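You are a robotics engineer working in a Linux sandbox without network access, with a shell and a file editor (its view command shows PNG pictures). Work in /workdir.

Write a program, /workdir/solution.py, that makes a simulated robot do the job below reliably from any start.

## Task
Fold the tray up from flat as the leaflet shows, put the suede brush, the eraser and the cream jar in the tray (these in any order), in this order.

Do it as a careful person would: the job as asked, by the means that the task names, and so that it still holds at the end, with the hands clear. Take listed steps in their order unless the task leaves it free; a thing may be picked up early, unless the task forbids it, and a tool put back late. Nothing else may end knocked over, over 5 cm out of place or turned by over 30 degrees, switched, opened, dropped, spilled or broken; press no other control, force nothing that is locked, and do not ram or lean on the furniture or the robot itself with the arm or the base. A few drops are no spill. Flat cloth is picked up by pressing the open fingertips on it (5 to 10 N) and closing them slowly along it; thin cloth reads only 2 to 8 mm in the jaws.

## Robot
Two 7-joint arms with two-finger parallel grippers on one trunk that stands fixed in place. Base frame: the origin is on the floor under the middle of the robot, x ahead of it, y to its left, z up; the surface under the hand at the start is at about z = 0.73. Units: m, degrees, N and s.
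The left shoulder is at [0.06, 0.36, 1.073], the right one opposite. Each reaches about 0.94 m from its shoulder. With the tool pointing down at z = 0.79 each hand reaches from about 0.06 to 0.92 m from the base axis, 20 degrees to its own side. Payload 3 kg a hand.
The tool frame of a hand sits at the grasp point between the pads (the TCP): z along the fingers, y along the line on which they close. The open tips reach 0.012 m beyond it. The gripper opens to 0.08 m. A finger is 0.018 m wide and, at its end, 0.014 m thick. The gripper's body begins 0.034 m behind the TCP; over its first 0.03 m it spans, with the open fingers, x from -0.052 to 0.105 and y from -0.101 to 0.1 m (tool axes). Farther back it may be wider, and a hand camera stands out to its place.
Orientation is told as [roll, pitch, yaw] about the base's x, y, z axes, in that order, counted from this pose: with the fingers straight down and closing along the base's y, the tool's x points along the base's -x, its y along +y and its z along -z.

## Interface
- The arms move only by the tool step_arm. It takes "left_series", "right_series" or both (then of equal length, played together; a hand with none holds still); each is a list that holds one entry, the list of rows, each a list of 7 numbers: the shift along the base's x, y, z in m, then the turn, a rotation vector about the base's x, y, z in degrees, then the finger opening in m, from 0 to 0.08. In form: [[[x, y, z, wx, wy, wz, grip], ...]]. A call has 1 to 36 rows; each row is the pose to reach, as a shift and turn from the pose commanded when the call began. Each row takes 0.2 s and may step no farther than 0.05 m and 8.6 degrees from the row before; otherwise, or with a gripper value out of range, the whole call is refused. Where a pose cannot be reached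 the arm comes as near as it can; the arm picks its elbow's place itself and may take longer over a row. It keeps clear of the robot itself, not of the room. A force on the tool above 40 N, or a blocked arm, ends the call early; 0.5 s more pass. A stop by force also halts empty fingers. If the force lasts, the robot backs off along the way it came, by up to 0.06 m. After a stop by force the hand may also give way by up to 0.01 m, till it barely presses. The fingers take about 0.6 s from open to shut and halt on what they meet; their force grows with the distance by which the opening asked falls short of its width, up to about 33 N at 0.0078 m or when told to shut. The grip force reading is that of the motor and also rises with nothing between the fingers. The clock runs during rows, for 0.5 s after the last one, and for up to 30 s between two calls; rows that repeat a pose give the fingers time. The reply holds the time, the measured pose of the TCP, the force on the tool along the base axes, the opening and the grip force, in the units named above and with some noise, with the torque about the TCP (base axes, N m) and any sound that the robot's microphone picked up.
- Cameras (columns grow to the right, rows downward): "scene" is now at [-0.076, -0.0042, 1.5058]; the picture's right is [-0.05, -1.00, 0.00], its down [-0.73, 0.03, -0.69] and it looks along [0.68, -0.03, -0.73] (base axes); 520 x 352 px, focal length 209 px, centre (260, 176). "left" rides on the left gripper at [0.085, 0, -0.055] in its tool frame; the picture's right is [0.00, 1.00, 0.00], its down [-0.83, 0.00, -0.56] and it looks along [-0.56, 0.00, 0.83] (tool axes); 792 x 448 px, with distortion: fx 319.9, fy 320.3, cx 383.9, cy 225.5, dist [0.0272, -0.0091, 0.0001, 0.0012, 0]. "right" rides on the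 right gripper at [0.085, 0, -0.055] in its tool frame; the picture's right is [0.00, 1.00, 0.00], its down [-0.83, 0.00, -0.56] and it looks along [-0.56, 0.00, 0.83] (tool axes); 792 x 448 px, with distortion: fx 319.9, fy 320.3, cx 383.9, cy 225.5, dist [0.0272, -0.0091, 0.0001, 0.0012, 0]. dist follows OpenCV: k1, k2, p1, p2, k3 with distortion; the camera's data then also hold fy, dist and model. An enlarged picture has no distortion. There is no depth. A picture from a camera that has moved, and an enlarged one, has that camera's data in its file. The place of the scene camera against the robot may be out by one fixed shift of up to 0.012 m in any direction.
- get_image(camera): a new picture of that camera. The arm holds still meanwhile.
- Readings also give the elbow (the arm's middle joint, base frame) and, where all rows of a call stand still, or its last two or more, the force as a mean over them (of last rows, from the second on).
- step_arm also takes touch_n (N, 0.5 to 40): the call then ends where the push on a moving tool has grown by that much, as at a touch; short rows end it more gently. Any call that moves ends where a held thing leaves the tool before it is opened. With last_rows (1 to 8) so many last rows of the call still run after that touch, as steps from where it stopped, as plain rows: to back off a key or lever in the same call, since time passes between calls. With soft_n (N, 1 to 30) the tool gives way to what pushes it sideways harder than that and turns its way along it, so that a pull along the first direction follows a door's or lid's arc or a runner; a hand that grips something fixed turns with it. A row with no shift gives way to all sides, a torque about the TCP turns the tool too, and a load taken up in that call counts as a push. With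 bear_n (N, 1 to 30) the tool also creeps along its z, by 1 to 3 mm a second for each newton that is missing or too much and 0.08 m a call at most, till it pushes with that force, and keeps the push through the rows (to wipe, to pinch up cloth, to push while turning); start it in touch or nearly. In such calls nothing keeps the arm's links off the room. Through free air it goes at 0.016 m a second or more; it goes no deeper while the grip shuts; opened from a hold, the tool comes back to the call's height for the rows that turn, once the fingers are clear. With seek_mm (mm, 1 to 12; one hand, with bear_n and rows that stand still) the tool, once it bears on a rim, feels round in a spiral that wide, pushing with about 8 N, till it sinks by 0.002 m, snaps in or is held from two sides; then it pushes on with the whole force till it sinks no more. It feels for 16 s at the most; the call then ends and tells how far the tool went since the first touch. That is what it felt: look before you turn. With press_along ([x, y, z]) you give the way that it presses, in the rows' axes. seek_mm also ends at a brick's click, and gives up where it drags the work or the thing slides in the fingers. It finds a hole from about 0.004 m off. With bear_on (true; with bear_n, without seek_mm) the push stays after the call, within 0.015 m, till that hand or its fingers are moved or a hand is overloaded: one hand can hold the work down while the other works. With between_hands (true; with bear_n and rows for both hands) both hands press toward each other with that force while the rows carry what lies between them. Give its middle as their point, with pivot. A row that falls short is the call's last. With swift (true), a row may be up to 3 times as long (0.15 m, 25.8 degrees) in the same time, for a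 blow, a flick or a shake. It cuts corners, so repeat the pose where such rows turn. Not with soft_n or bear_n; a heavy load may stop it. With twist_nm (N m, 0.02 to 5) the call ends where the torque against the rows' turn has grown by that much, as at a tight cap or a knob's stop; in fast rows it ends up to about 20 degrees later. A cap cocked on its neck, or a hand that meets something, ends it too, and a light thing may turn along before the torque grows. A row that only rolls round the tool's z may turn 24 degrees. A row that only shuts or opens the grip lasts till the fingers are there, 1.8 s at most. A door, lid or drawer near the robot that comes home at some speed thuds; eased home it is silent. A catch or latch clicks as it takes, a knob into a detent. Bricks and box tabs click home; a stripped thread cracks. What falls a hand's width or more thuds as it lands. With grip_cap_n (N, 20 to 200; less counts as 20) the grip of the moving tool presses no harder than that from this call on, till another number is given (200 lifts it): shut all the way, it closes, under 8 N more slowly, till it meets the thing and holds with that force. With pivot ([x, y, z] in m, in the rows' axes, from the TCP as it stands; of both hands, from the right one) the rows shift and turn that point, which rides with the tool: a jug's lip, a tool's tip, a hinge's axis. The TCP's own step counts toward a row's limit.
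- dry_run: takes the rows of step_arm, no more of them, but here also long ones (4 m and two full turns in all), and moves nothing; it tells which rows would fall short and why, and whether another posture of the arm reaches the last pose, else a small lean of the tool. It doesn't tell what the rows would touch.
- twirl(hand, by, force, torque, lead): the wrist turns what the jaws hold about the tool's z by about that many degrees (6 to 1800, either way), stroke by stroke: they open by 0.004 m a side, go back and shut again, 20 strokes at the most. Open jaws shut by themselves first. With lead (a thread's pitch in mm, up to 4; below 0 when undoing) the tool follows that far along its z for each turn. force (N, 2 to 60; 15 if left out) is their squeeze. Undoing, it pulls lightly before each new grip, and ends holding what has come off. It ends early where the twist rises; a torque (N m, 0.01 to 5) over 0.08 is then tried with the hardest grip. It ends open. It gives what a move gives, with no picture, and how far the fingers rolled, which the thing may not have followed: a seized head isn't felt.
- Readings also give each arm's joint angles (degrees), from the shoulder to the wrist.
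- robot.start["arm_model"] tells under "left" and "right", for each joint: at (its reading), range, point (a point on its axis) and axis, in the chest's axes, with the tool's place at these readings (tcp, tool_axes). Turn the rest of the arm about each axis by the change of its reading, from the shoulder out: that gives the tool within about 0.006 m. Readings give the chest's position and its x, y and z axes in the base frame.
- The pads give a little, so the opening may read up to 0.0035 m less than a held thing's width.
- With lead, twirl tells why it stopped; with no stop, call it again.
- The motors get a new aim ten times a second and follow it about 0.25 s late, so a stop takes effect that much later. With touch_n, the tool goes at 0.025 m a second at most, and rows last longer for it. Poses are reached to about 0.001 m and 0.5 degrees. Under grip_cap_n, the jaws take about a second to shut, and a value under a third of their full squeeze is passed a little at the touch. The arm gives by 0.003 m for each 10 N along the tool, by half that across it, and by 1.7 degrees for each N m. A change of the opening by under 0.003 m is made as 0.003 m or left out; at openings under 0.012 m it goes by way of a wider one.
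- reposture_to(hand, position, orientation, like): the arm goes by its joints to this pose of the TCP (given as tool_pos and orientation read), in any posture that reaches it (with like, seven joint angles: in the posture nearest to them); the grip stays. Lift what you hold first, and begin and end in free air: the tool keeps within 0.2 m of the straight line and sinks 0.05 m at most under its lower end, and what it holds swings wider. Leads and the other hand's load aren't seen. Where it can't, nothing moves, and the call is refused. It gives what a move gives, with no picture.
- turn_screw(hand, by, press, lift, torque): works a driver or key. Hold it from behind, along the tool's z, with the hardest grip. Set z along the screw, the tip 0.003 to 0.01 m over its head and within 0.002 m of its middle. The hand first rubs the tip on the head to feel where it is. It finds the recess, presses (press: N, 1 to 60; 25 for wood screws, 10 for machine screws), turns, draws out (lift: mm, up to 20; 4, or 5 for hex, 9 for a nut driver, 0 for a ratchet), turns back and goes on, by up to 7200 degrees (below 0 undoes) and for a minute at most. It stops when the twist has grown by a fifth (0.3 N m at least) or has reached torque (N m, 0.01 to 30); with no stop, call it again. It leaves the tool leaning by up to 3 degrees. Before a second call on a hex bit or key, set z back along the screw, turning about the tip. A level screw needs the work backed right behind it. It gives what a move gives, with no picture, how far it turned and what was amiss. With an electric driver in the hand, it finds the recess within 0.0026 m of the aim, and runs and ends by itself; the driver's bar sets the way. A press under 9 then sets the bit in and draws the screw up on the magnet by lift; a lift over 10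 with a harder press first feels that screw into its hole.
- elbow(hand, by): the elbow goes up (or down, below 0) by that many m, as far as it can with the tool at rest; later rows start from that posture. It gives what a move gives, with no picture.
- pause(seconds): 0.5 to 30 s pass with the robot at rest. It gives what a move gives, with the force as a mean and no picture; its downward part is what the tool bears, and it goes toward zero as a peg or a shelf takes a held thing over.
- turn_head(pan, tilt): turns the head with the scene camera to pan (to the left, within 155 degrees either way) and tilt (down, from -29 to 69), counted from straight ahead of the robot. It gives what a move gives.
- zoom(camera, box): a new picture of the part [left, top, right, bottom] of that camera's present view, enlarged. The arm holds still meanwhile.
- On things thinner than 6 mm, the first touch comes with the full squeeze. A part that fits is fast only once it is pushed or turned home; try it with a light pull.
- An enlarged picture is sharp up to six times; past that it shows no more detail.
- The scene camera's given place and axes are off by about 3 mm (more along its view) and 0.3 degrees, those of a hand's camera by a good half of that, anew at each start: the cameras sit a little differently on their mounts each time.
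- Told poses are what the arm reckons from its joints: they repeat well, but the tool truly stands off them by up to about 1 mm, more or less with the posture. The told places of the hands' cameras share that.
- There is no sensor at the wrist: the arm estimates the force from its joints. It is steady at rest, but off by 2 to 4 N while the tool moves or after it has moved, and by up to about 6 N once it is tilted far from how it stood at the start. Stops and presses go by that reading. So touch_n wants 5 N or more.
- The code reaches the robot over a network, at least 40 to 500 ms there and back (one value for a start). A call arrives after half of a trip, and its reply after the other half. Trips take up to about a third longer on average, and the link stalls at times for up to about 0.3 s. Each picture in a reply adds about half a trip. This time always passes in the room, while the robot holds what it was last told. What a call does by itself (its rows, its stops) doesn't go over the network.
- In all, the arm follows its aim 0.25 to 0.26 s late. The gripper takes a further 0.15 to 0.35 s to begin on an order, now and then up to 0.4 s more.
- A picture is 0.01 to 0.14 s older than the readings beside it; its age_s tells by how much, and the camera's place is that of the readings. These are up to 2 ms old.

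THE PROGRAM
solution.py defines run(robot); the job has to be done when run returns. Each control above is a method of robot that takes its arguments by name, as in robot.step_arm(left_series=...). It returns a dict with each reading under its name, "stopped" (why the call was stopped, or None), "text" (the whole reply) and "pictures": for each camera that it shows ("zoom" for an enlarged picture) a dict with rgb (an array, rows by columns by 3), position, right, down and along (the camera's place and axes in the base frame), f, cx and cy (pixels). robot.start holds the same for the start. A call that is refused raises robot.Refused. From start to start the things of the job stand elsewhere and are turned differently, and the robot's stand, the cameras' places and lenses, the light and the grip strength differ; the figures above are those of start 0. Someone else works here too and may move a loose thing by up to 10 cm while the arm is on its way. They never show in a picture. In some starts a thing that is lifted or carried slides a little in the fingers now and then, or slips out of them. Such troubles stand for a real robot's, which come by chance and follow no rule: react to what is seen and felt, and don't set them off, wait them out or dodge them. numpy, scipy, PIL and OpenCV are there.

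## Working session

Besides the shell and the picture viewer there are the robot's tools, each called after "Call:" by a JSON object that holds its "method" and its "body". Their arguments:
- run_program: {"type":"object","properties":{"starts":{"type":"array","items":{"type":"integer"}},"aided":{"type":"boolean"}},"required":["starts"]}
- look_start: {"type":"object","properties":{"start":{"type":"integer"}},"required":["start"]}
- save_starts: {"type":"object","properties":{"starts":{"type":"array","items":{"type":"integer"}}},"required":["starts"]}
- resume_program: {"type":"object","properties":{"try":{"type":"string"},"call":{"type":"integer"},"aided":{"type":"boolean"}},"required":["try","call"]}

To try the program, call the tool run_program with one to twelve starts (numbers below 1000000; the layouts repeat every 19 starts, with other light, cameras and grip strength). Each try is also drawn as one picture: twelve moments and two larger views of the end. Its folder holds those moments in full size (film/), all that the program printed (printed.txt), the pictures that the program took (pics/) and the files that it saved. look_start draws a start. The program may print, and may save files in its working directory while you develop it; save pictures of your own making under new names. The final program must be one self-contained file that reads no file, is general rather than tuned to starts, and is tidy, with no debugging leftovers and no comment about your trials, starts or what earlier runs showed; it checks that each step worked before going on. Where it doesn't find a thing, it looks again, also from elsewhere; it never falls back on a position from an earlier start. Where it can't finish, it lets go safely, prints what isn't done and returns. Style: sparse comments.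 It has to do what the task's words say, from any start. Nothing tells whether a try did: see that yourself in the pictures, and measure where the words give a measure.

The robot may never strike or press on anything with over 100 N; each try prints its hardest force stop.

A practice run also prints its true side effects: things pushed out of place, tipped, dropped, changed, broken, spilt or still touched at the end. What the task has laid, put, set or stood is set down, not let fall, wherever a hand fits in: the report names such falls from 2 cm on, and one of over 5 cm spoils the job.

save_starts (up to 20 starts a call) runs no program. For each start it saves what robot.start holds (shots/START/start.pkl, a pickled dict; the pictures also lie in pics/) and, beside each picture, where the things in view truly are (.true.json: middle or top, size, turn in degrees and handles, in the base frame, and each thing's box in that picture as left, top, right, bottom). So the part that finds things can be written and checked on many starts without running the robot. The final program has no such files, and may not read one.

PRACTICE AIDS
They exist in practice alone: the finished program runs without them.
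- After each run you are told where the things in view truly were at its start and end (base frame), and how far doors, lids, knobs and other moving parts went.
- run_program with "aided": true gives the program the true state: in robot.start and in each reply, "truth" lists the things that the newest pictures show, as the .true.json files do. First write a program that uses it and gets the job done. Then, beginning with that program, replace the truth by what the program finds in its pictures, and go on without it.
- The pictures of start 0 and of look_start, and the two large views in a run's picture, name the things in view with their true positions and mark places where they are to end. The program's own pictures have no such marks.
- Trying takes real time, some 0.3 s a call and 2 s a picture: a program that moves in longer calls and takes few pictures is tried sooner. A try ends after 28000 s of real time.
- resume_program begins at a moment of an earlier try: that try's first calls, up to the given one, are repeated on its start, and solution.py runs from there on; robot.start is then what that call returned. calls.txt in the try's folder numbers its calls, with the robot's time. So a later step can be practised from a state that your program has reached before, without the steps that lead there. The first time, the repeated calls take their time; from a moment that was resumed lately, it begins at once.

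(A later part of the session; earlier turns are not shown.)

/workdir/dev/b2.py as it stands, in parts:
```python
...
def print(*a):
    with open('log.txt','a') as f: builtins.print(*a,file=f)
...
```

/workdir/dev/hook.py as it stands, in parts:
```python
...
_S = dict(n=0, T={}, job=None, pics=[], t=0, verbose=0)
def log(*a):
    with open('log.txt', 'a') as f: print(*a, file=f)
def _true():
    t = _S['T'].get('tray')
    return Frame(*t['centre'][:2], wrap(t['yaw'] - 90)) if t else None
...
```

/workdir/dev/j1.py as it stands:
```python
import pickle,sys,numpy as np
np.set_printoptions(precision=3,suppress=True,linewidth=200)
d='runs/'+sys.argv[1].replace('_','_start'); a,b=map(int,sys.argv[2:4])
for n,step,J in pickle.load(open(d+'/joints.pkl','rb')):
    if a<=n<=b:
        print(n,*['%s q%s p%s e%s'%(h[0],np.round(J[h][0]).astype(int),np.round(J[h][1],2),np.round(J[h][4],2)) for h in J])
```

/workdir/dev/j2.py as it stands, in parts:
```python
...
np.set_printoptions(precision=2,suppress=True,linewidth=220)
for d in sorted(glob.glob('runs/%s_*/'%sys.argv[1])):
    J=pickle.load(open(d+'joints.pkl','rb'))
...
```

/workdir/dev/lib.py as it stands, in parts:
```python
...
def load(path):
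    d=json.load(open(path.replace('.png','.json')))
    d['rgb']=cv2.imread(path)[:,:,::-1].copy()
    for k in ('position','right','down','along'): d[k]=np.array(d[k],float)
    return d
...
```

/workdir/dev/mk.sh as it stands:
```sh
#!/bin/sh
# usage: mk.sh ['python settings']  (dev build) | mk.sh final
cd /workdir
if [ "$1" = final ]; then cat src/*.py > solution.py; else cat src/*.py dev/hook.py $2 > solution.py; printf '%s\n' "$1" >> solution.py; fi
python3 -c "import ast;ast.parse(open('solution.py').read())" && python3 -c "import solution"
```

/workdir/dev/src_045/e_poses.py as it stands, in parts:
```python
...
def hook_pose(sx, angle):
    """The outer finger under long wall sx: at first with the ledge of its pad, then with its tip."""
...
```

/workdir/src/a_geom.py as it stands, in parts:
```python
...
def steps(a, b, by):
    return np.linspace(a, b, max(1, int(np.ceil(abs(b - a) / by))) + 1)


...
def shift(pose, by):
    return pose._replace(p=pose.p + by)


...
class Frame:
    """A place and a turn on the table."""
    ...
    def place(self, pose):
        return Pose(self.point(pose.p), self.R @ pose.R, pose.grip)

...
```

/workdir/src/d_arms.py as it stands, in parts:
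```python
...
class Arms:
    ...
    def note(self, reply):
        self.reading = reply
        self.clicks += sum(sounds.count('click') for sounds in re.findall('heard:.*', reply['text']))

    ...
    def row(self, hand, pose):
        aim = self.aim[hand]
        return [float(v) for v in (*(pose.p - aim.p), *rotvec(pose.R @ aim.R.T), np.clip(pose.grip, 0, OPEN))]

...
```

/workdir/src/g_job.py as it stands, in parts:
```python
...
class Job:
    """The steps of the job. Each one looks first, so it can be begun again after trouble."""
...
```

```bash
cd /workdir; python3 dev/j1.py 047_19 72 85 | cut -c1-200; echo; python3 dev/j1.py 047_56 62 75; echo; for s in 4 10 13; do n=$(grep "long_wall (-1" runs/047_start$s/log.txt | head -1 | sed 's/#\([0-9]*\).*/\1/'); python3 dev/j1.py 047_$s $((n+6)) $((n+10)); echo; done; python3 - <<'E'
import pickle,numpy as np
np.set_printoptions(precision=3,suppress=True,linewidth=200)
s=pickle.load(open(sorted(__import__('glob').glob('shots/*/start.pkl'))[0],'rb'))
for h in ('left','right'):
    m=s['arm_model'][h]; print(h,type(m))
    print(m)
E
```

```text
72 l q[ -2  -8 -27 140  -5  48 -25] p[0.47 0.59 0.99] e[0.08 0.4  1.4 ] r q[ 26   0  11 132   0  49  37] p[ 0.47 -0.05  0.99] e[ 0.12 -0.31  1.39]
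73 l q[ 11  15 -11 121   4  63   0] p[0.56 0.35 0.92] e[0.22 0.34 1.36] r q[ 26   0  11 132   0  49  37] p[ 0.47 -0.05  0.99] e[ 0.12 -0.31  1.39]
75 l q[ -3  -8 -25 140  -5  48 -24] p[0.47 0.58 0.99] e[0.09 0.4  1.4 ] r q[32 45 13 76 18 64 75] p[0.56 0.17 0.92] e[ 0.29 -0.2   1.24]
77 l q[ -3  -8 -25 140  -5  48 -24] p[0.47 0.58 0.99] e[0.09 0.4  1.4 ] r q[ 52  45   0 104 -61  15  16] p[0.45 0.19 0.77] e[ 0.23 -0.14  1.24]
78 l q[ 11  29  -8 132  11  26  -3] p[0.55 0.34 0.76] e[0.28 0.33 1.31] r q[ 52  45   0 105 -61  15  16] p[0.45 0.19 0.77] e[ 0.23 -0.14  1.24]
79 l q[ 11  31  -8 131  11  24  -4] p[0.56 0.34 0.75] e[0.29 0.33 1.3 ] r q[ 52  45   0 105 -61  15  16] p[0.45 0.19 0.77] e[ 0.23 -0.14  1.24]
80 l q[ 11  31  -8 131  11  24  -4] p[0.56 0.34 0.75] e[0.29 0.33 1.3 ] r q[ 52  45   0 105 -61  15  16] p[0.45 0.19 0.77] e[ 0.23 -0.14  1.24]
81 l q[ 11  31  -8 131  11  24  -4] p[0.56 0.34 0.75] e[0.29 0.33 1.3 ] r q[ 51  51   0  99 -61  14  14] p[0.47 0.19 0.74] e[ 0.25 -0.13  1.21]
82 l q[ 10  31  -7 131  12  24  -4] p[0.56 0.34 0.75] e[0.29 0.33 1.3 ] r q[ 49  47   2 101 -59  16  10] p[0.48 0.19 0.77] e[ 0.25 -0.14  1.23]
83 l q[ 10  31  -7 131  12  24  -4] p[0.56 0.34 0.75] e[0.29 0.33 1.3 ] r q[ 49  47   2 101 -59  16  10] p[0.48 0.19 0.77] e[ 0.25 -0.14  1.23]
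84 l q[ 14  13 -12 134   5  40   1] p[0.55 0.34 0.87] e[0.21 0.34 1.36] r q[ 48  47   2 101 -58  16  10] p[0.48 0.19 0.77] e[ 0.25 -0.14  1.23]
85 l q[ 14  13 -12 134   5  40   1] p[0.55 0.34 0.87] e[0.21 0.34 1.36] r q[ 43  33  10 107 -49  24  -1] p[0.48 0.19 0.88] e[ 0.23 -0.19  1.29]

62 l q[ -6  -3 -28 134  -2  48 -33] p[0.47 0.64 0.99] e[0.11 0.41 1.39] r q[ 36   5   6 125  -1  50  42] p[ 0.47 -0.    0.99] e[ 0.14 -0.29  1.38]
63 l q[  6   8 -13 132   1  60  -4] p[0.51 0.41 0.92] e[0.18 0.36 1.38] r q[ 36   5   6 125  -1  50  42] p[ 0.47 -0.    0.99] e[ 0.14 -0.29  1.38]
65 l q[ -8  -3 -27 134  -2  48 -33] p[0.47 0.64 0.99] e[0.11 0.4  1.39] r q[41 41  9 83 26 52 89] p[0.51 0.23 0.92] e[ 0.25 -0.17  1.26]
67 l q[ -8  -3 -27 134  -2  48 -33] p[0.47 0.64 0.99] e[0.11 0.4  1.39] r q[ 60  44   1 101 -52  21  12] p[0.4  0.25 0.79] e[ 0.2  -0.12  1.24]
68 l q[  6  25  -9 141  11  20 -10] p[0.5  0.4  0.76] e[0.27 0.35 1.33] r q[ 59  44   1 101 -52  21  12] p[0.4  0.25 0.79] e[ 0.2  -0.12  1.24]
69 l q[  5  27  -8 141  12  19 -10] p[0.5  0.4  0.75] e[0.28 0.35 1.32] r q[ 59  44   1 101 -52  21  12] p[0.4  0.25 0.79] e[ 0.2  -0.12  1.24]
70 l q[  4  27  -8 141  12  18 -11] p[0.5  0.4  0.75] e[0.28 0.35 1.32] r q[ 59  44   1 101 -52  21  12] p[0.4  0.25 0.79] e[ 0.2  -0.12  1.24]
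71 l q[  4  27  -8 140  12  18 -10] p[0.51 0.41 0.75] e[0.28 0.36 1.32] r q[ 58  50   1  96 -52  20  10] p[0.42 0.25 0.76] e[ 0.22 -0.11  1.21]
72 l q[  4  28  -8 140  12  18 -10] p[0.51 0.41 0.75] e[0.28 0.35 1.32] r q[ 57  50   1  96 -52  20   9] p[0.42 0.25 0.76] e[ 0.22 -0.11  1.22]
73 l q[  4  28  -8 140  12  18 -10] p[0.51 0.41 0.75] e[0.28 0.35 1.32] r q[ 57  50   1  96 -52  20   9] p[0.42 0.25 0.76] e[ 0.22 -0.11  1.22]
74 l q[  9   6 -14 144   2  36  -3] p[0.5  0.4  0.87] e[0.18 0.36 1.38] r q[ 58  50   1  96 -52  20  10] p[0.43 0.25 0.76] e[ 0.22 -0.11  1.21]
75 l q[  9   6 -14 144   2  36  -3] p[0.5  0.4  0.87] e[0.18 0.36 1.38] r q[ 53  36   7 102 -45  28   1] p[0.43 0.25 0.88] e[ 0.2  -0.15  1.28]

77 l q[  3  20   5 158  -4   8  15] p[0.4  0.3  0.75] e[0.24 0.34 1.34] r q[ 46  35  17 124 -89  25  48] p[0.29 0.15 0.77] e[ 0.21 -0.17  1.29]
78 l q[  3  20   5 158  -4   8  15] p[0.4  0.3  0.75] e[0.24 0.34 1.34] r q[ 46  40  15 119 -93  24  49] p[0.32 0.15 0.74] e[ 0.23 -0.16  1.26]
79 l q[  4  20   5 158  -4   7  15] p[0.4  0.3  0.75] e[0.25 0.34 1.34] r q[ 38  34  17 122 -83  16  35] p[0.35 0.15 0.79] e[ 0.24 -0.19  1.29]
80 l q[  4  20   5 158  -4   7  15] p[0.4  0.3  0.75] e[0.25 0.34 1.34] r q[ 12  44  39 122 -52  15  -4] p[0.37 0.15 0.79] e[ 0.31 -0.25  1.25]

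81 l q[  5  23   2 149   0  13  10] p[0.45 0.3  0.75] e[0.26 0.34 1.33] r q[ 44  37  14 120 -86  22  41] p[0.35 0.15 0.77] e[ 0.23 -0.17  1.28]
82 l q[  5  23   2 149   0  13  10] p[0.45 0.3  0.75] e[0.26 0.34 1.33] r q[ 42  43  14 114 -90  22  41] p[0.37 0.15 0.74] e[ 0.25 -0.16  1.25]
83 l q[  6  24   2 149   1  13  11] p[0.46 0.3  0.75] e[0.26 0.34 1.33] r q[ 34  37  18 117 -78  15  25] p[0.4  0.15 0.79] e[ 0.26 -0.2   1.28]
84 l q[  6  24   2 149   1  13  11] p[0.46 0.3  0.75] e[0.26 0.34 1.33] r q[  8  49  41 115 -48  19 -12] p[0.42 0.15 0.79] e[ 0.33 -0.26  1.24]

69 l q[ -6  23   0 151   0  12  -2] p[0.45 0.4  0.75] e[0.26 0.38 1.33] r q[ 61  45   4 103 -61  23  24] p[0.34 0.25 0.77] e[ 0.19 -0.11  1.24]
70 l q[ -6  23   0 151   0  12  -2] p[0.45 0.4  0.75] e[0.26 0.38 1.33] r q[ 60  50   2  98 -61  21  23] p[0.37 0.25 0.74] e[ 0.2  -0.1   1.21]
71 l q[ -7  23   0 150   0  12  -3] p[0.45 0.4  0.75] e[0.26 0.38 1.33] r q[ 58  46   4 100 -59  23  19] p[0.38 0.25 0.77] e[ 0.2  -0.11  1.23]
72 l q[ -7  23   0 150   0  12  -3] p[0.45 0.4  0.75] e[0.26 0.38 1.33] r q[ 58  46   4 100 -59  23  19] p[0.38 0.25 0.77] e[ 0.2  -0.11  1.23]
73 l q[ -6  -1  -1 154   0  33  -2] p[0.45 0.4  0.87] e[0.14 0.37 1.39] r q[ 58  46   4 101 -59  23  19] p[0.38 0.25 0.77] e[ 0.2  -0.12  1.23]

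left <class 'dict'>
{'at': [6.22, 4.05, 5.28, 121.45, -0.47, 54.59, 11.83], 'range': [[-164.0, 164.0], [-99.0, 99.0], [-164.0, 164.0], [6.0, 174.0], [-164.0, 164.0], [-33.0, 179.0], [-209.0, 119.0]], 'point': [[0.06, 0.36, 0.0], [0.06, 0.36, 0.0], [0.0822, 0.3576, 0.3152], [0.1628, 0.3412, 0.3094], [0.516, 0.2684, 0.1537], [0.516, 0.2684, 0.1537], [0.602, 0.2505, 0.0466]], 'axis': [[0.0, 0.0, -1.0], [0.1084, 0.9941, 0.0], [-0.0702, 0.0076, -0.9975], [0.1991, 0.98, -0.0065], [-0.7972, 0.1658, 0.5805], [0.2038, 0.979, 0.0002], [0.0012, -0.0004, 1.0]], 'slides': [False, False, False, False, False, False, False], 'tcp': [0.6019, 0.2505, -0.0534], 'tool_axes': [[-1.0, -0.0012, 0.0012], [-0.0012, 1.0, 0.0004], [-0.0012, 0.0004, -1.0]]}
right <class 'dict'>
{'at': [5.35, 6.41, 1.94, 120.53, -0.28, 53.08, 7.4], 'range': [[-164.0, 164.0], [-99.0, 99.0], [-164.0, 164.0], [6.0, 174.0], [-164.0, 164.0], [-33.0, 179.0], [-209.0, 119.0]], 'point': [[0.06, -0.36, 0.0], [0.06, -0.36, 0.0], [0.0951, -0.3567, 0.314], [0.1764, -0.3463, 0.3048], [0.53, -0.3005, 0.1401], [0.53, -0.3005, 0.1401], [0.6173, -0.2891, 0.0331]], 'axis': [[0.0, 0.0, 1.0], [-0.0932, 0.9957, 0.0], [0.1111, 0.0104, 0.9938], [-0.1266, 0.9919, 0.0038], [0.7927, 0.1035, -0.6008], [-0.1295, 0.9916, -0.0001], [-0.0001, -0.0001, -1.0]], 'slides': [False, False, False, False, False, False, False], 'tcp': [0.6172, -0.2891, -0.0669], 'tool_axes': [[-1.0, -0.0008, 0.0001], [-0.0008, 1.0, -0.0001], [-0.0001, -0.0001, -1.0]]}
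```

```bash
cd /workdir; cat > dev/fk.py <<'E'
import pickle,glob,re,numpy as np
from scipy.spatial.transform import Rotation as Ro
np.set_printoptions(precision=3,suppress=True,linewidth=200)
M=pickle.load(open(sorted(glob.glob('shots/*/start.pkl'))[0],'rb'))['arm_model']
def fk(h,q):
    m=M[h]; P=np.array(m['point']+[m['tcp']],float); A=np.array(m['axis'],float); R=np.array(m['tool_axes']).T
    for i in range(7):
        r=Ro.from_rotvec(A[i]/np.linalg.norm(A[i])*np.radians(q[i]-m['at'][i])).as_matrix()
        P[i+1:]=(P[i+1:]-P[i])@r.T+P[i]; A[i+1:]=A[i+1:]@r.T; R=r@R
    return P+[0,0,1.073],A,R
def seg(a,b,n=12): return np.linspace(a,b,n)
def parts(h,q):
    P,A,R=fk(h,q)
    return dict(up=seg(P[1],P[3]),fore=seg(P[3],P[4]),w=seg(P[4],P[6]),h=seg(P[6],P[7]-0.1*R[:,2]))
def dists(ql,qr):
    from scipy.spatial.distance import cdist
    L,R=parts('left',ql),parts('right',qr)
    return {(a,b):cdist(L[a],R[b]).min() for a in L for b in R}
if __name__=='__main__':
    for d in sorted(glob.glob('runs/04[57]_*/')):
        J={n:(s,j) for n,s,j in pickle.load(open(d+'joints.pkl','rb'))}
        lim=[int(n) for n in re.findall(r'#(\d+) \w+ hand out of reach.*meet the other',open(d+'log.txt').read())]
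        for n in lim[:3]:
            s,j=J[n]; D=dists(j['left'][0],j['right'][0])
            print(d[5:-1],n,s,'LIMIT',*['%s-%s %.3f'%(*k,v) for k,v in sorted(D.items(),key=lambda kv:kv[1])[:4]])
E
python3 dev/fk.py
```

```text
045_start10 80 ('long_wall', -1) LIMIT w-w 0.168 w-h 0.168 fore-w 0.168 fore-h 0.168
045_start10 81 ('long_wall', -1) LIMIT w-w 0.168 w-h 0.168 fore-w 0.168 fore-h 0.168
045_start10 82 ('long_wall', -1) LIMIT w-w 0.168 w-h 0.168 fore-w 0.168 fore-h 0.168
045_start13 191 ('end_wall', 1) LIMIT fore-w 0.132 fore-h 0.132 w-w 0.132 w-h 0.132
045_start13 192 ('end_wall', 1) LIMIT fore-w 0.132 fore-h 0.132 w-w 0.132 w-h 0.132
045_start13 193 ('end_wall', 1) LIMIT fore-w 0.133 fore-h 0.133 w-w 0.133 w-h 0.133
045_start4 76 ('long_wall', -1) LIMIT fore-w 0.163 w-w 0.163 w-h 0.164 fore-h 0.164
045_start4 77 ('long_wall', -1) LIMIT fore-w 0.163 w-w 0.163 w-h 0.164 fore-h 0.164
045_start4 78 ('long_wall', -1) LIMIT fore-w 0.163 w-w 0.163 w-h 0.164 fore-h 0.164
047_start10 144 ('ears', -1) LIMIT w-w 0.214 w-h 0.214 fore-w 0.214 fore-h 0.214
047_start10 147 ('end_wall', -1) LIMIT w-w 0.214 w-h 0.214 fore-w 0.214 fore-h 0.214
047_start13 71 ('long_wall', -1) LIMIT w-w 0.189 w-h 0.189 fore-w 0.195 fore-h 0.195
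047_start13 72 ('long_wall', -1) LIMIT w-w 0.190 w-h 0.190 fore-w 0.196 fore-h 0.196
047_start13 82 ('long_wall', -1) LIMIT w-w 0.190 w-h 0.190 fore-w 0.196 fore-h 0.196
047_start19 82 ('long_wall', -1) LIMIT w-w 0.192 w-h 0.192 fore-w 0.197 fore-h 0.197
047_start19 83 ('long_wall', -1) LIMIT w-w 0.191 w-h 0.191 fore-w 0.196 fore-h 0.196
047_start19 93 ('long_wall', -1) LIMIT w-w 0.191 w-h 0.191 fore-w 0.197 fore-h 0.197
047_start22 144 ('ears', -1) LIMIT w-w 0.216 w-h 0.216 fore-w 0.216 fore-h 0.216
047_start22 147 ('end_wall', -1) LIMIT w-w 0.217 w-h 0.217 fore-w 0.217 fore-h 0.217
047_start24 81 ('long_wall', -1) LIMIT w-w 0.182 w-h 0.182 fore-w 0.185 fore-h 0.185
047_start24 131 ('ears', -1) LIMIT fore-w 0.214 fore-h 0.214 w-w 0.214 w-h 0.214
047_start24 133 ('end_wall', -1) LIMIT fore-w 0.215 fore-h 0.215 w-w 0.215 w-h 0.215
047_start30 91 ('long_wall', -1) LIMIT w-w 0.178 w-h 0.178 fore-w 0.181 fore-h 0.181
047_start30 108 ('long_wall', -1) LIMIT w-w 0.182 w-h 0.182 fore-w 0.186 fore-h 0.186
047_start30 130 ('long_wall', -1) LIMIT w-w 0.182 w-h 0.182 fore-w 0.186 fore-h 0.186
047_start35 81 ('long_wall', -1) LIMIT w-w 0.193 w-h 0.193 fore-w 0.194 fore-h 0.194
047_start35 130 ('ears', -1) LIMIT fore-h 0.166 fore-w 0.166 w-h 0.173 w-w 0.173
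047_start35 133 ('end_wall', -1) LIMIT fore-h 0.166 fore-w 0.166 w-h 0.173 w-w 0.173
047_start4 140 ('ears', -1) LIMIT w-w 0.215 w-h 0.215 fore-w 0.215 fore-h 0.215
047_start4 143 ('end_wall', -1) LIMIT w-w 0.215 w-h 0.215 fore-w 0.215 fore-h 0.215
047_start56 72 ('long_wall', -1) LIMIT w-w 0.189 w-h 0.189 fore-w 0.192 fore-h 0.192
047_start56 73 ('long_wall', -1) LIMIT w-w 0.189 w-h 0.189 fore-w 0.192 fore-h 0.192
047_start56 83 ('long_wall', -1) LIMIT w-w 0.188 w-h 0.188 fore-w 0.193 fore-h 0.193
```

```bash
cd /workdir; cat > dev/fk2.py <<'E'
import sys; sys.path.insert(0,'dev')
from fk import *
from scipy.spatial.distance import cdist
from scipy.optimize import least_squares
LIM=[];OK=[]
for d in sorted(glob.glob('runs/04[257]_*/')):
    try: J={n:(s,j) for n,s,j in pickle.load(open(d+'joints.pkl','rb'))}
    except Exception: continue
    lim=[int(n) for n in re.findall(r'#(\d+) \w+ hand out of reach.*meet the other',open(d+'log.txt').read())]
    for n,(s,j) in J.items():
        ql,qr=j['left'][0],j['right'][0]
        if np.linalg.norm(np.subtract(j['left'][1],j['right'][1]))>0.3: continue
        (LIM if n in lim else OK).append((d[5:-1],n,s,fk('left',ql),fk('right',qr),ql,qr))
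print(len(LIM),len(OK))
pickle.dump((LIM,OK),open('dev/lim.pkl','wb'))
for r,n,s,L,R,ql,qr in LIM:
    out=[]
    for (P,A,T),(P2,A2,T2) in ((L,R),(R,L)):
        f=(P[4]-P[3]); f/=np.linalg.norm(f)
        v=P2[4]-P[4]; v7=P2[6]-P[4]
        out.append('other wrist in link5 (ax6 %.3f ax5 %.3f n %.3f) j7 (%.3f %.3f %.3f)'%(v@A[5],v@A[4],v@np.cross(A[4],A[5]),v7@A[5],v7@A[4],v7@np.cross(A[4],A[5])))
    print(r,n,s[0][:4],*[o.replace('other wrist in link5 ','') for o in out])
E
python3 dev/fk2.py | awk 'NR==1 || $1!=p || $3!=q {print} {p=$1;q=$3}'
```

```text
74 3266
045_start10 80 long (ax6 -0.144 ax5 0.066 n 0.142) j7 (-0.072 -0.052 0.143) (ax6 -0.157 ax5 0.106 n 0.098) j7 (-0.180 0.237 0.062)
045_start13 191 end_ (ax6 -0.059 ax5 0.103 n 0.163) j7 (-0.031 -0.028 0.125) (ax6 0.012 ax5 0.100 n 0.174) j7 (-0.014 0.234 0.202)
045_start4 76 long (ax6 -0.127 ax5 0.063 n 0.144) j7 (-0.060 -0.059 0.141) (ax6 -0.158 ax5 0.103 n 0.073) j7 (-0.183 0.234 0.035)
047_start10 144 ears (ax6 -0.271 ax5 0.055 n 0.140) j7 (-0.199 -0.038 0.067) (ax6 0.156 ax5 0.250 n 0.097) j7 (0.090 0.366 0.059)
047_start10 147 end_ (ax6 -0.271 ax5 0.054 n 0.141) j7 (-0.199 -0.039 0.068) (ax6 0.155 ax5 0.250 n 0.098) j7 (0.090 0.366 0.061)
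047_start13 71 long (ax6 -0.249 ax5 0.006 n 0.085) j7 (-0.153 -0.093 0.077) (ax6 -0.143 ax5 0.140 n 0.172) j7 (-0.158 0.257 0.100)
047_start13 178 ears (ax6 -0.257 ax5 0.067 n 0.155) j7 (-0.192 -0.031 0.083) (ax6 0.154 ax5 0.259 n 0.064) j7 (0.092 0.372 0.014)
047_start13 180 end_ (ax6 -0.258 ax5 0.068 n 0.154) j7 (-0.193 -0.030 0.081) (ax6 0.155 ax5 0.259 n 0.062) j7 (0.094 0.373 0.012)
047_start19 82 long (ax6 -0.251 ax5 0.020 n 0.103) j7 (-0.152 -0.076 0.100) (ax6 -0.127 ax5 0.124 n 0.206) j7 (-0.144 0.250 0.152)
047_start22 144 ears (ax6 -0.280 ax5 0.055 n 0.130) j7 (-0.204 -0.038 0.062) (ax6 0.155 ax5 0.262 n 0.074) j7 (0.086 0.371 0.025)
047_start22 147 end_ (ax6 -0.281 ax5 0.055 n 0.130) j7 (-0.204 -0.039 0.062) (ax6 0.156 ax5 0.262 n 0.075) j7 (0.087 0.371 0.026)
047_start24 81 long (ax6 -0.297 ax5 0.048 n -0.011) j7 (-0.182 -0.030 -0.013) (ax6 0.015 ax5 0.198 n 0.226) j7 (-0.044 0.304 0.161)
047_start24 131 ears (ax6 -0.265 ax5 0.057 n 0.144) j7 (-0.200 -0.038 0.068) (ax6 0.167 ax5 0.241 n 0.092) j7 (0.105 0.361 0.060)
047_start24 133 end_ (ax6 -0.266 ax5 0.058 n 0.143) j7 (-0.200 -0.038 0.067) (ax6 0.168 ax5 0.242 n 0.088) j7 (0.105 0.361 0.057)
047_start30 91 long (ax6 -0.284 ax5 0.045 n 0.028) j7 (-0.176 -0.040 0.010) (ax6 0.056 ax5 0.194 n 0.207) j7 (-0.007 0.305 0.154)
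047_start30 183 ears (ax6 -0.310 ax5 0.054 n 0.073) j7 (-0.228 -0.046 0.025) (ax6 0.191 ax5 0.258 n 0.036) j7 (0.114 0.362 -0.012)
047_start30 186 end_ (ax6 -0.310 ax5 0.055 n 0.071) j7 (-0.228 -0.045 0.022) (ax6 0.193 ax5 0.257 n 0.031) j7 (0.115 0.361 -0.017)
047_start35 81 long (ax6 -0.305 ax5 0.082 n -0.050) j7 (-0.189 0.006 -0.042) (ax6 0.014 ax5 0.241 n 0.209) j7 (-0.044 0.338 0.129)
047_start35 130 ears (ax6 -0.100 ax5 0.204 n 0.158) j7 (-0.093 0.068 0.129) (ax6 0.119 ax5 0.247 n 0.039) j7 (0.098 0.370 -0.020)
047_start35 133 end_ (ax6 -0.100 ax5 0.204 n 0.158) j7 (-0.093 0.069 0.129) (ax6 0.119 ax5 0.247 n 0.039) j7 (0.098 0.371 -0.020)
047_start4 140 ears (ax6 -0.277 ax5 0.051 n 0.136) j7 (-0.202 -0.040 0.063) (ax6 0.153 ax5 0.257 n 0.093) j7 (0.085 0.370 0.050)
047_start4 143 end_ (ax6 -0.277 ax5 0.052 n 0.136) j7 (-0.202 -0.039 0.063) (ax6 0.152 ax5 0.257 n 0.093) j7 (0.084 0.370 0.050)
047_start56 72 long (ax6 -0.224 ax5 0.020 n 0.137) j7 (-0.132 -0.081 0.114) (ax6 -0.128 ax5 0.133 n 0.188) j7 (-0.150 0.259 0.136)
```

```bash
cd /workdir; cat > dev/fk3.py <<'E'
import sys; sys.path.insert(0,'dev')
from fk import *
from scipy.spatial.distance import cdist
from scipy.optimize import least_squares
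LIM,OK=pickle.load(open('dev/lim.pkl','rb'))
def balls(F,v,sg):
    P,A,T=F; a5,a6=A[4]*np.sign(A[4]@(P[4]-P[3])),A[5]*sg; z=T[:,2]
    out=[(P[4]+v[0]*a6+t*a5,v[1]) for t in (0,)]+[(P[4]+v[0]*a6+t*a5,v[2]) for t in (-0.05,-0.1,-0.15)]
    out+=[(P[4]+t*a6,v[3]) for t in (0,-v[0]/2)]
    j7=P[7]-0.21*z
    out+=[(j7+t*z,v[4]) for t in (v[5],v[5]/2,0,0.03,0.06)]
    return np.array([o[0] for o in out]),np.array([o[1] for o in out])
def gap(e,v,sg,arg=False):
    (a,ra),(b,rb)=balls(e[3],v,-1),balls(e[4],v,sg)
    D=cdist(a,b)-ra[:,None]-rb
    return np.unravel_index(D.argmin(),D.shape) if arg else D.min()
if __name__=='__main__':
  for sg in (1,-1):
    v0=np.array([0.07,0.07,0.05,0.07,0.07,-0.08])
    r=least_squares(lambda v:np.r_[[gap(e,v,sg) for e in LIM],0.05*(v-v0)],v0,loss='soft_l1',f_scale=0.003)
    g=np.array([gap(e,r.x,sg) for e in LIM]); o=np.array([gap(e,r.x,sg) for e in OK])
    print(sg,r.x,'lim sd %.4f'%g.std(),g.min().round(3),g.max().round(3),'ok min',np.sort(o)[[0,5,20,100]])
    if sg==1 or g.std()<best[0]: best=(g.std(),sg,r.x)
  pickle.dump(best,open('dev/selfcol.pkl','wb')); _,sg,v=best
  for e in LIM[::3]: print(e[0],e[1],e[2],round(gap(e,v,sg),3),[int(i) for i in gap(e,v,sg,True)])
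E
python3 dev/fk3.py
```

```text
1 [ 0.067  0.117 -0.085  0.03   0.023 -0.066] lim sd 0.0104 -0.032 0.02 ok min [-0.109 -0.106 -0.101 -0.065]
-1 [ 0.065  0.058  0.003  0.061  0.088 -0.072] lim sd 0.0149 -0.038 0.035 ok min [-0.053 -0.037 -0.033 -0.016]
045_start10 80 ('long_wall', -1) -0.001 [0, 0]
045_start10 83 ('long_wall', -1) -0.001 [0, 0]
045_start10 93 ('long_wall', -1) 0.008 [0, 0]
045_start10 96 ('long_wall', -1) 0.005 [0, 10]
045_start10 99 ('long_wall', -1) 0.011 [0, 10]
045_start13 192 ('end_wall', 1) -0.032 [0, 9]
045_start13 202 ('end_wall', 1) -0.026 [0, 9]
045_start4 77 ('long_wall', -1) -0.007 [0, 0]
045_start4 80 ('long_wall', -1) 0.006 [0, 0]
045_start4 91 ('long_wall', -1) -0.001 [0, 0]
045_start4 94 ('long_wall', -1) -0.004 [0, 0]
045_start4 97 ('long_wall', -1) -0.0 [0, 0]
047_start13 71 ('long_wall', -1) -0.002 [0, 10]
047_start13 83 ('long_wall', -1) -0.002 [0, 10]
047_start13 125 ('long_wall', -1) -0.019 [0, 10]
047_start13 181 ('end_wall', -1) 0.007 [0, 0]
047_start19 93 ('long_wall', -1) -0.0 [0, 10]
047_start19 170 ('long_wall', -1) 0.0 [0, 10]
047_start24 81 ('long_wall', -1) -0.01 [0, 10]
047_start30 91 ('long_wall', -1) -0.018 [0, 10]
047_start30 183 ('ears', -1) -0.004 [0, 0]
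047_start35 130 ('ears', -1) 0.019 [0, 10]
047_start4 143 ('end_wall', -1) 0.003 [0, 0]
047_start56 83 ('long_wall', -1) 0.002 [0, 10]
047_start56 108 ('long_wall', -1) 0.003 [0, 10]
```

```bash
cd /workdir; grep -n -A12 "long_wall (-1" runs/047_start19/log.txt | head -16 | cut -c1-150
cat > dev/x1.py <<'E'
def x1(robot):
    job = Job(robot); a = job.arms
    job.tray = Frame(0.5495, 0.2575, -2.5)
    job.tray = _true() or job.tray
    def show(tag):
        r = a.reading
        log(tag, '#%d t=%.1f' % (_S['n'], r['time']), 'L', np.round(r['left_joint angles']).astype(int), r['left_tool_pos'], r['left_elbow'], r['left_wrist_force'], 'R', np.round(r['right_joint angles']).astype(int))
    show('')
    def margin():
        out = []
        for dy in (0, 0.01, 0.02, 0.03, 0.04, 0.06):
            rows = [a.row('right', job.tray.place(shift(hook_pose(-1, angle), dy * Y))) for angle in steps(0, 150, 6)]
            t = robot.dry_run(right_series=[rows])['text']
            out.append((dy, re.findall(r'row (\d+)', t)[:1], t.count('meet')))
        log(out); return t
    log(margin())
    for k in range(3):
        a.note(robot.elbow(hand='left', by=-0.012)); show('elbow')
        if k == 0: log(a.reading['text'][:300])
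        margin()
E
sh dev/mk.sh "MAIN=x1; STRICT=True" dev/x1.py
```

```text
93:#74 t=166 == long_wall (-1,)
94-    #75 l[-68 323 250] F[0 0 2] w80 r[ -2 -89 181] F[0 0 0] w80 | bw=94 lbe=-40 rbe=-40 (0.555 0.264 3.0)
95-  #76 find r0.12 (0.554 0.264 2.9) q0.080 err [-1  0] -0.1 | bw=94 lbe=-40 rbe=-40
96-     angle 94.0 amp 0.209 med 0.002
97-     angle None amp 0.018 med 0.001
98-    #77 r[-105  -65   25] F[-1 -2  1] w80 | bw=94 lbe=-40 rbe=-40 (0.555 0.264 3.0)
99-    #78 l[ 2 79 19] F[ 0 -1  0] w80 | bw=94 lbe=-40 rbe=-40 (0.555 0.264 3.0)
100-    #79 l[ 3 79  4] F[-2 -1  3] w80 | bw=94 lbe=-40 rbe=-40 (0.555 0.264 3.0)
101-    #80 l[ 3 79  4] F[-9  0 22] w80 | bw=94 lbe=-40 rbe=-40 (0.555 0.264 3.0)
102-    #81 r[-81 -65  -6] F[ 0 -2  1] w80 | bw=94 lbe=-40 rbe=-40 (0.555 0.264 3.0)
103-  #82 right hand out of reach, approached as far as the arm can: row 19 (row 19: the arm would meet the other arm; short by 0.004 m and 0.0 degree
104-  #82 TROUBLE Trouble('a pose is out of reach') | bw=94 fw=26 lbe=-40 rbe=-40
105-  #83 right hand out of reach, approached as far as the arm can: row 1 (row 1: the arm would meet the other arm; short by 0.011 m and 0.0 degrees)
--
108:#85 t=195 == long_wall (-1,)
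109-    #86 l[-74 325 249] F[-1  0  0] w80 r[-14 -88 181] F[0 0 1] w80 | bw=94 fw=10 lbe=-38 rbe=-38 (0.566 0.264 4.0)
```

Call:
{"method": "resume_program", "body": {"try": "047_start19", "call": 81, "aided": true}}

```text
start 19: the program ran to its end; ended at 198 s after 27 calls; force stops 0; side effects: care tray is still touched; care tray right side is still touched; picture: runs/048_start19/film.png
truly, at the start (base frame, m): tray middle [0.678, 0.26, 0.731], turned 62.0 degrees; suede brush middle [0.69, -0.142, 0.755], turned 153.0 degrees; tray inside top [0.675, 0.262, 0.733], turned 62.0 degrees; eraser middle [0.649, -0.21, 0.75], turned 142.0 degrees; cream jar middle [0.605, -0.285, 0.76], turned 149.0 degrees; tray left back ear middle [0.524, 0.181, 0.731], turned to 0.0 degrees (shut 90.0, open 0.0); tray left outer wall middle [0.612, 0.134, 0.731], turned to 0.0 degrees (shut 90.0, open 0.0); tray back wall middle [0.589, 0.307, 0.731], turned to 0.0 degrees (shut 90.0, open 0.0); tray left wall top middle [0.597, 0.105, 0.731], turned to 0.0 degrees (shut 90.0, open 0.0); small black work board middle [0.652, -0.206, 0.735], turned 149.0 degrees; tray left inner wall middle [0.582, 0.077, 0.731], turned to 0.0 degrees (shut 90.0, open 0.0); tray left front ear middle [0.7, 0.088, 0.731], turned to 0.0 degrees (shut 90.0, open 0.0); tray front wall middle [0.767, 0.213, 0.731], turned to 0.0 degrees (shut 90.0, open 0.0); tray right back ear middle [0.657, 0.432, 0.731], turned to 0.0 degrees (shut 90.0, open 0.0); tray right outer wall middle [0.745, 0.386, 0.731], turned to 0.0 degrees (shut 90.0, open 0.0); tray right wall top middle [0.76, 0.414, 0.731], turned to 0.0 degrees (shut 90.0, open 0.0)
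truly, at the end (base frame, m): tray middle [0.555, 0.264, 0.731], turned 93.0 degrees; suede brush middle [0.69, -0.142, 0.755], turned 153.0 degrees; tray inside top [0.551, 0.264, 0.733], turned 93.0 degrees; tray right outer wall middle [0.548, 0.407, 0.731], turned to -0.0 degrees (shut 90.0, open 0.0); tray back wall middle [0.455, 0.259, 0.732], turned to 1.3 degrees (shut 90.0, open 0.0); tray left back ear middle [0.463, 0.117, 0.733], turned to 0.9 degrees (shut 90.0, open 0.0); tray right wall top middle [0.546, 0.439, 0.732], turned to 0.1 degrees (shut 90.0, open 0.0); tray right front ear middle [0.638, 0.403, 0.761], turned to -39.8 degrees (shut 90.0, open 0.0); tray front wall middle [0.624, 0.268, 0.761], turned to 94.5 degrees (shut 90.0, open 0.0); tray left outer wall middle [0.563, 0.122, 0.732], turned to 0.0 degrees (shut 90.0, open 0.0); tray right back ear middle [0.449, 0.401, 0.732], turned to 0.0 degrees (shut 90.0, open 0.0); tray right inner wall middle [0.545, 0.471, 0.732], turned to -0.0 degrees (shut 90.0, open 0.0); tray left wall top middle [0.564, 0.09, 0.732], turned to 0.0 degrees (shut 90.0, open 0.0); tray left inner wall middle [0.566, 0.058, 0.732], turned to -0.0 degrees (shut 90.0, open 0.0); tray left front ear middle [0.652, 0.134, 0.761], turned to -39.8 degrees (shut 90.0, open 0.0); tray leaflet middle [0.953, 0.16, 0.863], turned -94.0 degrees
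truly, parts that move: tray left back ear turns from 90 (shut) to 0 (open) degrees: 0 at the start, 0 to 1 on the way, 0.9 at the end; tray left outer wall turns from 90 (shut) to 0 (open) degrees: 0 at the start, 0 to 1 on the way, 0 at the end; tray back wall turns from 90 (shut) to 0 (open) degrees: 0 at the start, -0.7 to 2.1 on the way, 1.3 at the end; tray left wall top turns from 90 (shut) to 0 (open) degrees: 0 at the start, 0 to 0 on the way, 0 at the end; tray left inner wall turns from 90 (shut) to 0 (open) degrees: 0 at the start, 0 to 0 on the way, -0 at the end; tray left front ear turns from 90 (shut) to 0 (open) degrees: 0 at the start, -71.6 to 0 on the way, -39.8 at the end; tray front wall turns from 90 (shut) to 0 (open) degrees: 0 at the start, 0 to 158.8 on the way, 94.5 at the end; tray right back ear turns from 90 (shut) to 0 (open) degrees: 0 at the start, 0 to 0 on the way, 0 at the end
```

```bash
cd /workdir; cut -c1-330 runs/048_start19/log.txt | grep -v "^  #.*out of reach"
```

```text
 #0 t=185.2 L [ 11  31  -8 131  11  24  -4] [0.5551, 0.3434, 0.7458] [0.2919, 0.327, 1.3001] [-8.2, -0.5, 19.9] R [ 51  51   0  99 -61  14  14]
[(0, ['7'], 1), (0.01, ['5'], 1), (0.02, ['4'], 1), (0.03, ['2'], 1), (0.04, ['2'], 1), (0.06, ['2'], 1)]
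right hand would fall short: row 2, 3, 4, 5, 6, 7, 8, 9, 10, 11, 12, 13, 14, 15, 16, 17, 18, 19, 20, 21, 22, 23, 24, 25, 26 (row 2: the arm would meet the other arm; short by 0.003 m and 0.0 degrees; no clear posture reaches the last pose from here; it does with the tool turned by [15.0, 1.0, 0.0] degrees about the base axes)
elbow #7 t=188.9 L [ 27  34 -21 130  29  27 -16] [0.5555, 0.3436, 0.7458] [0.2879, 0.279, 1.292] [-6.8, -1.2, 18.8] R [ 51  51   0  99 -61  14  14]
time: 188.9
left_tool_pos: [0.5555, 0.3436, 0.7458]
left_orientation: [0.0, 5.8, 2.8]
left_wrist_force: [-6.8, -1.2, 18.8]
left_wrist_torque: [-0.15, -0.04, -0.13]
left_gripper_width: 0.0794
left_grasp_force: 0.1
left_joint angles: [26.7, 33.9, -21.2, 129.8, 29.2, 27.0, -16.1]
left_elbow: [0.2879, 0
[(0, ['5'], 1), (0.01, ['4'], 1), (0.02, ['4'], 1), (0.03, ['3'], 1), (0.04, ['3'], 1), (0.06, ['3'], 1)]
elbow #14 t=192.4 L [ 35  36 -28 129  38  30 -22] [0.5556, 0.3436, 0.7458] [0.2839, 0.2528, 1.2848] [-5.0, -1.3, 19.8] R [ 51  51   0  99 -61  14  14]
[(0, ['6'], 1), (0.01, ['5'], 1), (0.02, ['5'], 1), (0.03, ['4'], 1), (0.04, ['4'], 1), (0.06, ['3'], 1)]
elbow #21 t=195.8 L [ 42  39 -36 128  46  33 -27] [0.5556, 0.3436, 0.7458] [0.2791, 0.2251, 1.2741] [-5.2, -1.8, 19.5] R [ 51  51   0  99 -61  14  14]
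[(0, ['7'], 1), (0.01, ['6'], 1), (0.02, ['6'], 1), (0.03, ['5'], 1), (0.04, ['4'], 1), (0.06, ['4'], 1)]
#27 t=196 cpu=0 END bw=94 lbe=-40
```

```bash
cd /workdir; cat > dev/j3.py <<'E'
import sys; sys.path.insert(0,'dev')
from fk import *
def lean(h,q):
    P,A,R=fk(h,q); u=P[4]-P[1]; u/=np.linalg.norm(u); n=np.cross([0,0,1],u); n/=np.linalg.norm(n); e=P[3]-P[1]
    return np.degrees(np.arctan2(e@n,e@np.cross(u,n)))*(1 if h=='left' else -1)
if __name__=='__main__':
  for d in sorted(glob.glob('runs/%s_*/'%sys.argv[1])):
    J=pickle.load(open(d+'joints.pkl','rb')); lim=[int(n) for n in re.findall(r'#(\d+) \w+ hand out of reach.*meet the other',open(d+'log.txt').read())]
    out=[]
    for st in (('long_wall',1),('long_wall',-1),('ears',1),('ears',-1),('end_wall',-1),('end_wall',1)):
        K=[(n,j) for n,s,j in J if s==st]
        if not K: continue
        low=[(n,j) for n,j in K if max(j['left'][1][2],j['right'][1][2])<0.82]
        if not low: continue
        j=low[len(low)//3][1]; q0=K[0][1]['left'][0]
        out.append('%s%+d %s L%d R%d%s'%(st[0][:2],st[1],'(%d,%d,%d)>'%tuple(q0[:3]) if st==('long_wall',-1) else '',lean('left',j['left'][0]),lean('right',j['right'][0]),' LIM' if any(n in lim for n,_ in K) else ''))
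    print(d[5:-1].replace('start',''),'y%.2f'%j['left'][1][1],' | '.join(out))
E
python3 dev/j3.py 04[257]
```

```text
Traceback (most recent call last):
  File "/workdir/dev/j3.py", line 8, in <module>
    J=pickle.load(open(d+'joints.pkl','rb')); lim=[int(n) for n in re.findall(r'#(\d+) \w+ hand out of reach.*meet the other',open(d+'log.txt').read())]
                  ~~~~^^^^^^^^^^^^^^^^^^^^^
FileNotFoundError: [Errno 2] No such file or directory: 'runs/042_start1/joints.pkl'
```

```bash
cd /workdir; python3 dev/j3.py "04[57]"
```

```text
045_1 y0.20 lo+1  L19 R9 | lo-1 (-33,-18,25)> L11 R9 | ea+1  L30 R16 | ea-1  L21 R24 | en-1  L21 R-5 | en+1  L3 R9
045_10 y0.30 lo+1  L27 R9 | lo-1 (-75,-16,51)> L-18 R8 LIM
045_12 y0.22 lo+1  L20 R8 | lo-1 (-30,-15,16)> L10 R8 | ea+1  L23 R25 | ea-1  L16 R31 | en-1  L17 R3 | en+1  L0 R16
045_13 y0.40 lo+1  L14 R-10 | lo-1 (-54,-2,19)> L8 R-3 | ea+1  L20 R13 | ea-1  L13 R11 | en-1  L14 R-9 | en+1  L-36 R8 LIM
045_14 y0.18 lo+1  L19 R6 | lo-1 (-6,-16,1)> L5 R9 | ea+1  L20 R29 | ea-1  L18 R30 | en-1  L21 R-1 | en+1  L0 R13
045_17 y0.26 lo+1  L20 R9 | lo-1 (-18,-14,2)> L7 R13 | ea+1  L22 R31 | ea-1  L21 R31 | en-1  L21 R4 | en+1  L0 R20
045_18 y0.38 lo+1  L19 R-6 | lo-1 (-75,-6,43)> L14 R3 | ea+1  L38 R21 | ea-1  L40 R13 | en-1  L39 R-10 | en+1  L12 R5
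045_4 y0.30 lo+1  L27 R9 | lo-1 (-139,23,115)> L-16 R9 LIM
045_6 y0.28 lo+1  L15 R9 | lo-1 (-26,-13,8)> L7 R10 | ea+1  L19 R27 | ea-1  L14 R32 | en-1  L14 R0 | en+1  L0 R14
045_7 y0.36 lo+1  L18 R-1 | lo-1 (-43,-6,13)> L8 R3 | ea+1  L24 R19 | ea-1  L18 R20 | en-1  L18 R-5 | en+1  L3 R14
045_8 y0.28 lo+1  L19 R8 | lo-1 (-48,-15,29)> L11 R8 | ea+1  L36 R15 | ea-1  L27 R18 | en-1  L23 R-5 | en+1  L5 R9
045_9 y0.35 lo+1  L25 R2 | lo-1 (-54,-10,28)> L12 R4 | ea+1  L31 R22 | ea-1  L23 R25 | en-1  L24 R0 | en+1  L7 R16
047_10 y0.34 lo+1  L0 R9 | lo-1 (-10,-11,-13)> L1 R10 | ea+1  L9 R22 | ea-1  L5 R25 LIM | en-1  L5 R10 LIM | en+1  L-8 R13
047_13 y0.40 lo+1  L-1 R3 | lo-1 (-19,-2,-15)> L0 R2 LIM | ea+1  L7 R25 | ea-1  L5 R24 LIM | en-1  L10 R1 LIM | en+1  L-8 R10
047_19 y0.34 lo+1  L22 R4 | lo-1 (-3,-8,-25)> L-4 R1 LIM
047_21 y0.16 lo+1  L21 R7 | lo-1 (-10,-17,7)> L8 R8 | ea+1  L21 R27 | ea-1  L18 R34 | en-1  L20 R0 | en+1  L-11 R9
047_22 y0.40 lo+1  L2 R10 | lo-1 (-11,-15,-2)> L3 R9 | ea+1  L11 R28 | ea-1  L6 R27 LIM | en-1  L7 R3 LIM | en+1  L11 R16
047_24 y0.32 lo+1  L14 R8 | lo-1 (1,-13,-23)> L-1 R8 LIM | ea+1  L4 R20 | ea-1  L4 R24 LIM | en-1  L9 R40 LIM | en+1  L0 R49
047_30 y0.32 lo+1  L22 R3 | lo-1 (0,-11,-24)> L-3 R7 LIM | ea+1  L4 R36 | ea-1  L4 R33 LIM | en-1  L4 R14 LIM | en+1  L-9 R26
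047_34 y0.18 lo+1  L13 R6 | lo-1 (-1,-17,-4)> L3 R6 | ea+1  L15 R26 | ea-1  L13 R33 | en-1  L13 R3 | en+1  L-7 R19
047_35 y0.44 lo+1  L17 R8 | lo-1 (-7,-11,-16)> L0 R8 LIM | ea+1  L4 R23 | ea-1  L-30 R25 LIM | en-1  L37 R5 LIM | en+1  L-27 R14
047_39 y0.20 lo+1  L21 R9 | lo-1 (8,-17,-17)> L0 R9 | ea+1  L7 R17 | ea-1  L6 R25 | en-1  L7 R3 | en+1  L-9 R12
047_4 y0.38 lo+1  L-1 R9 | lo-1 (-14,-10,-8)> L1 R9 | ea+1  L9 R22 | ea-1  L7 R25 LIM | en-1  L7 R0 LIM | en+1  L-10 R10
047_56 y0.41 lo+1  L19 R1 | lo-1 (-7,-2,-26)> L-4 R0 LIM
```

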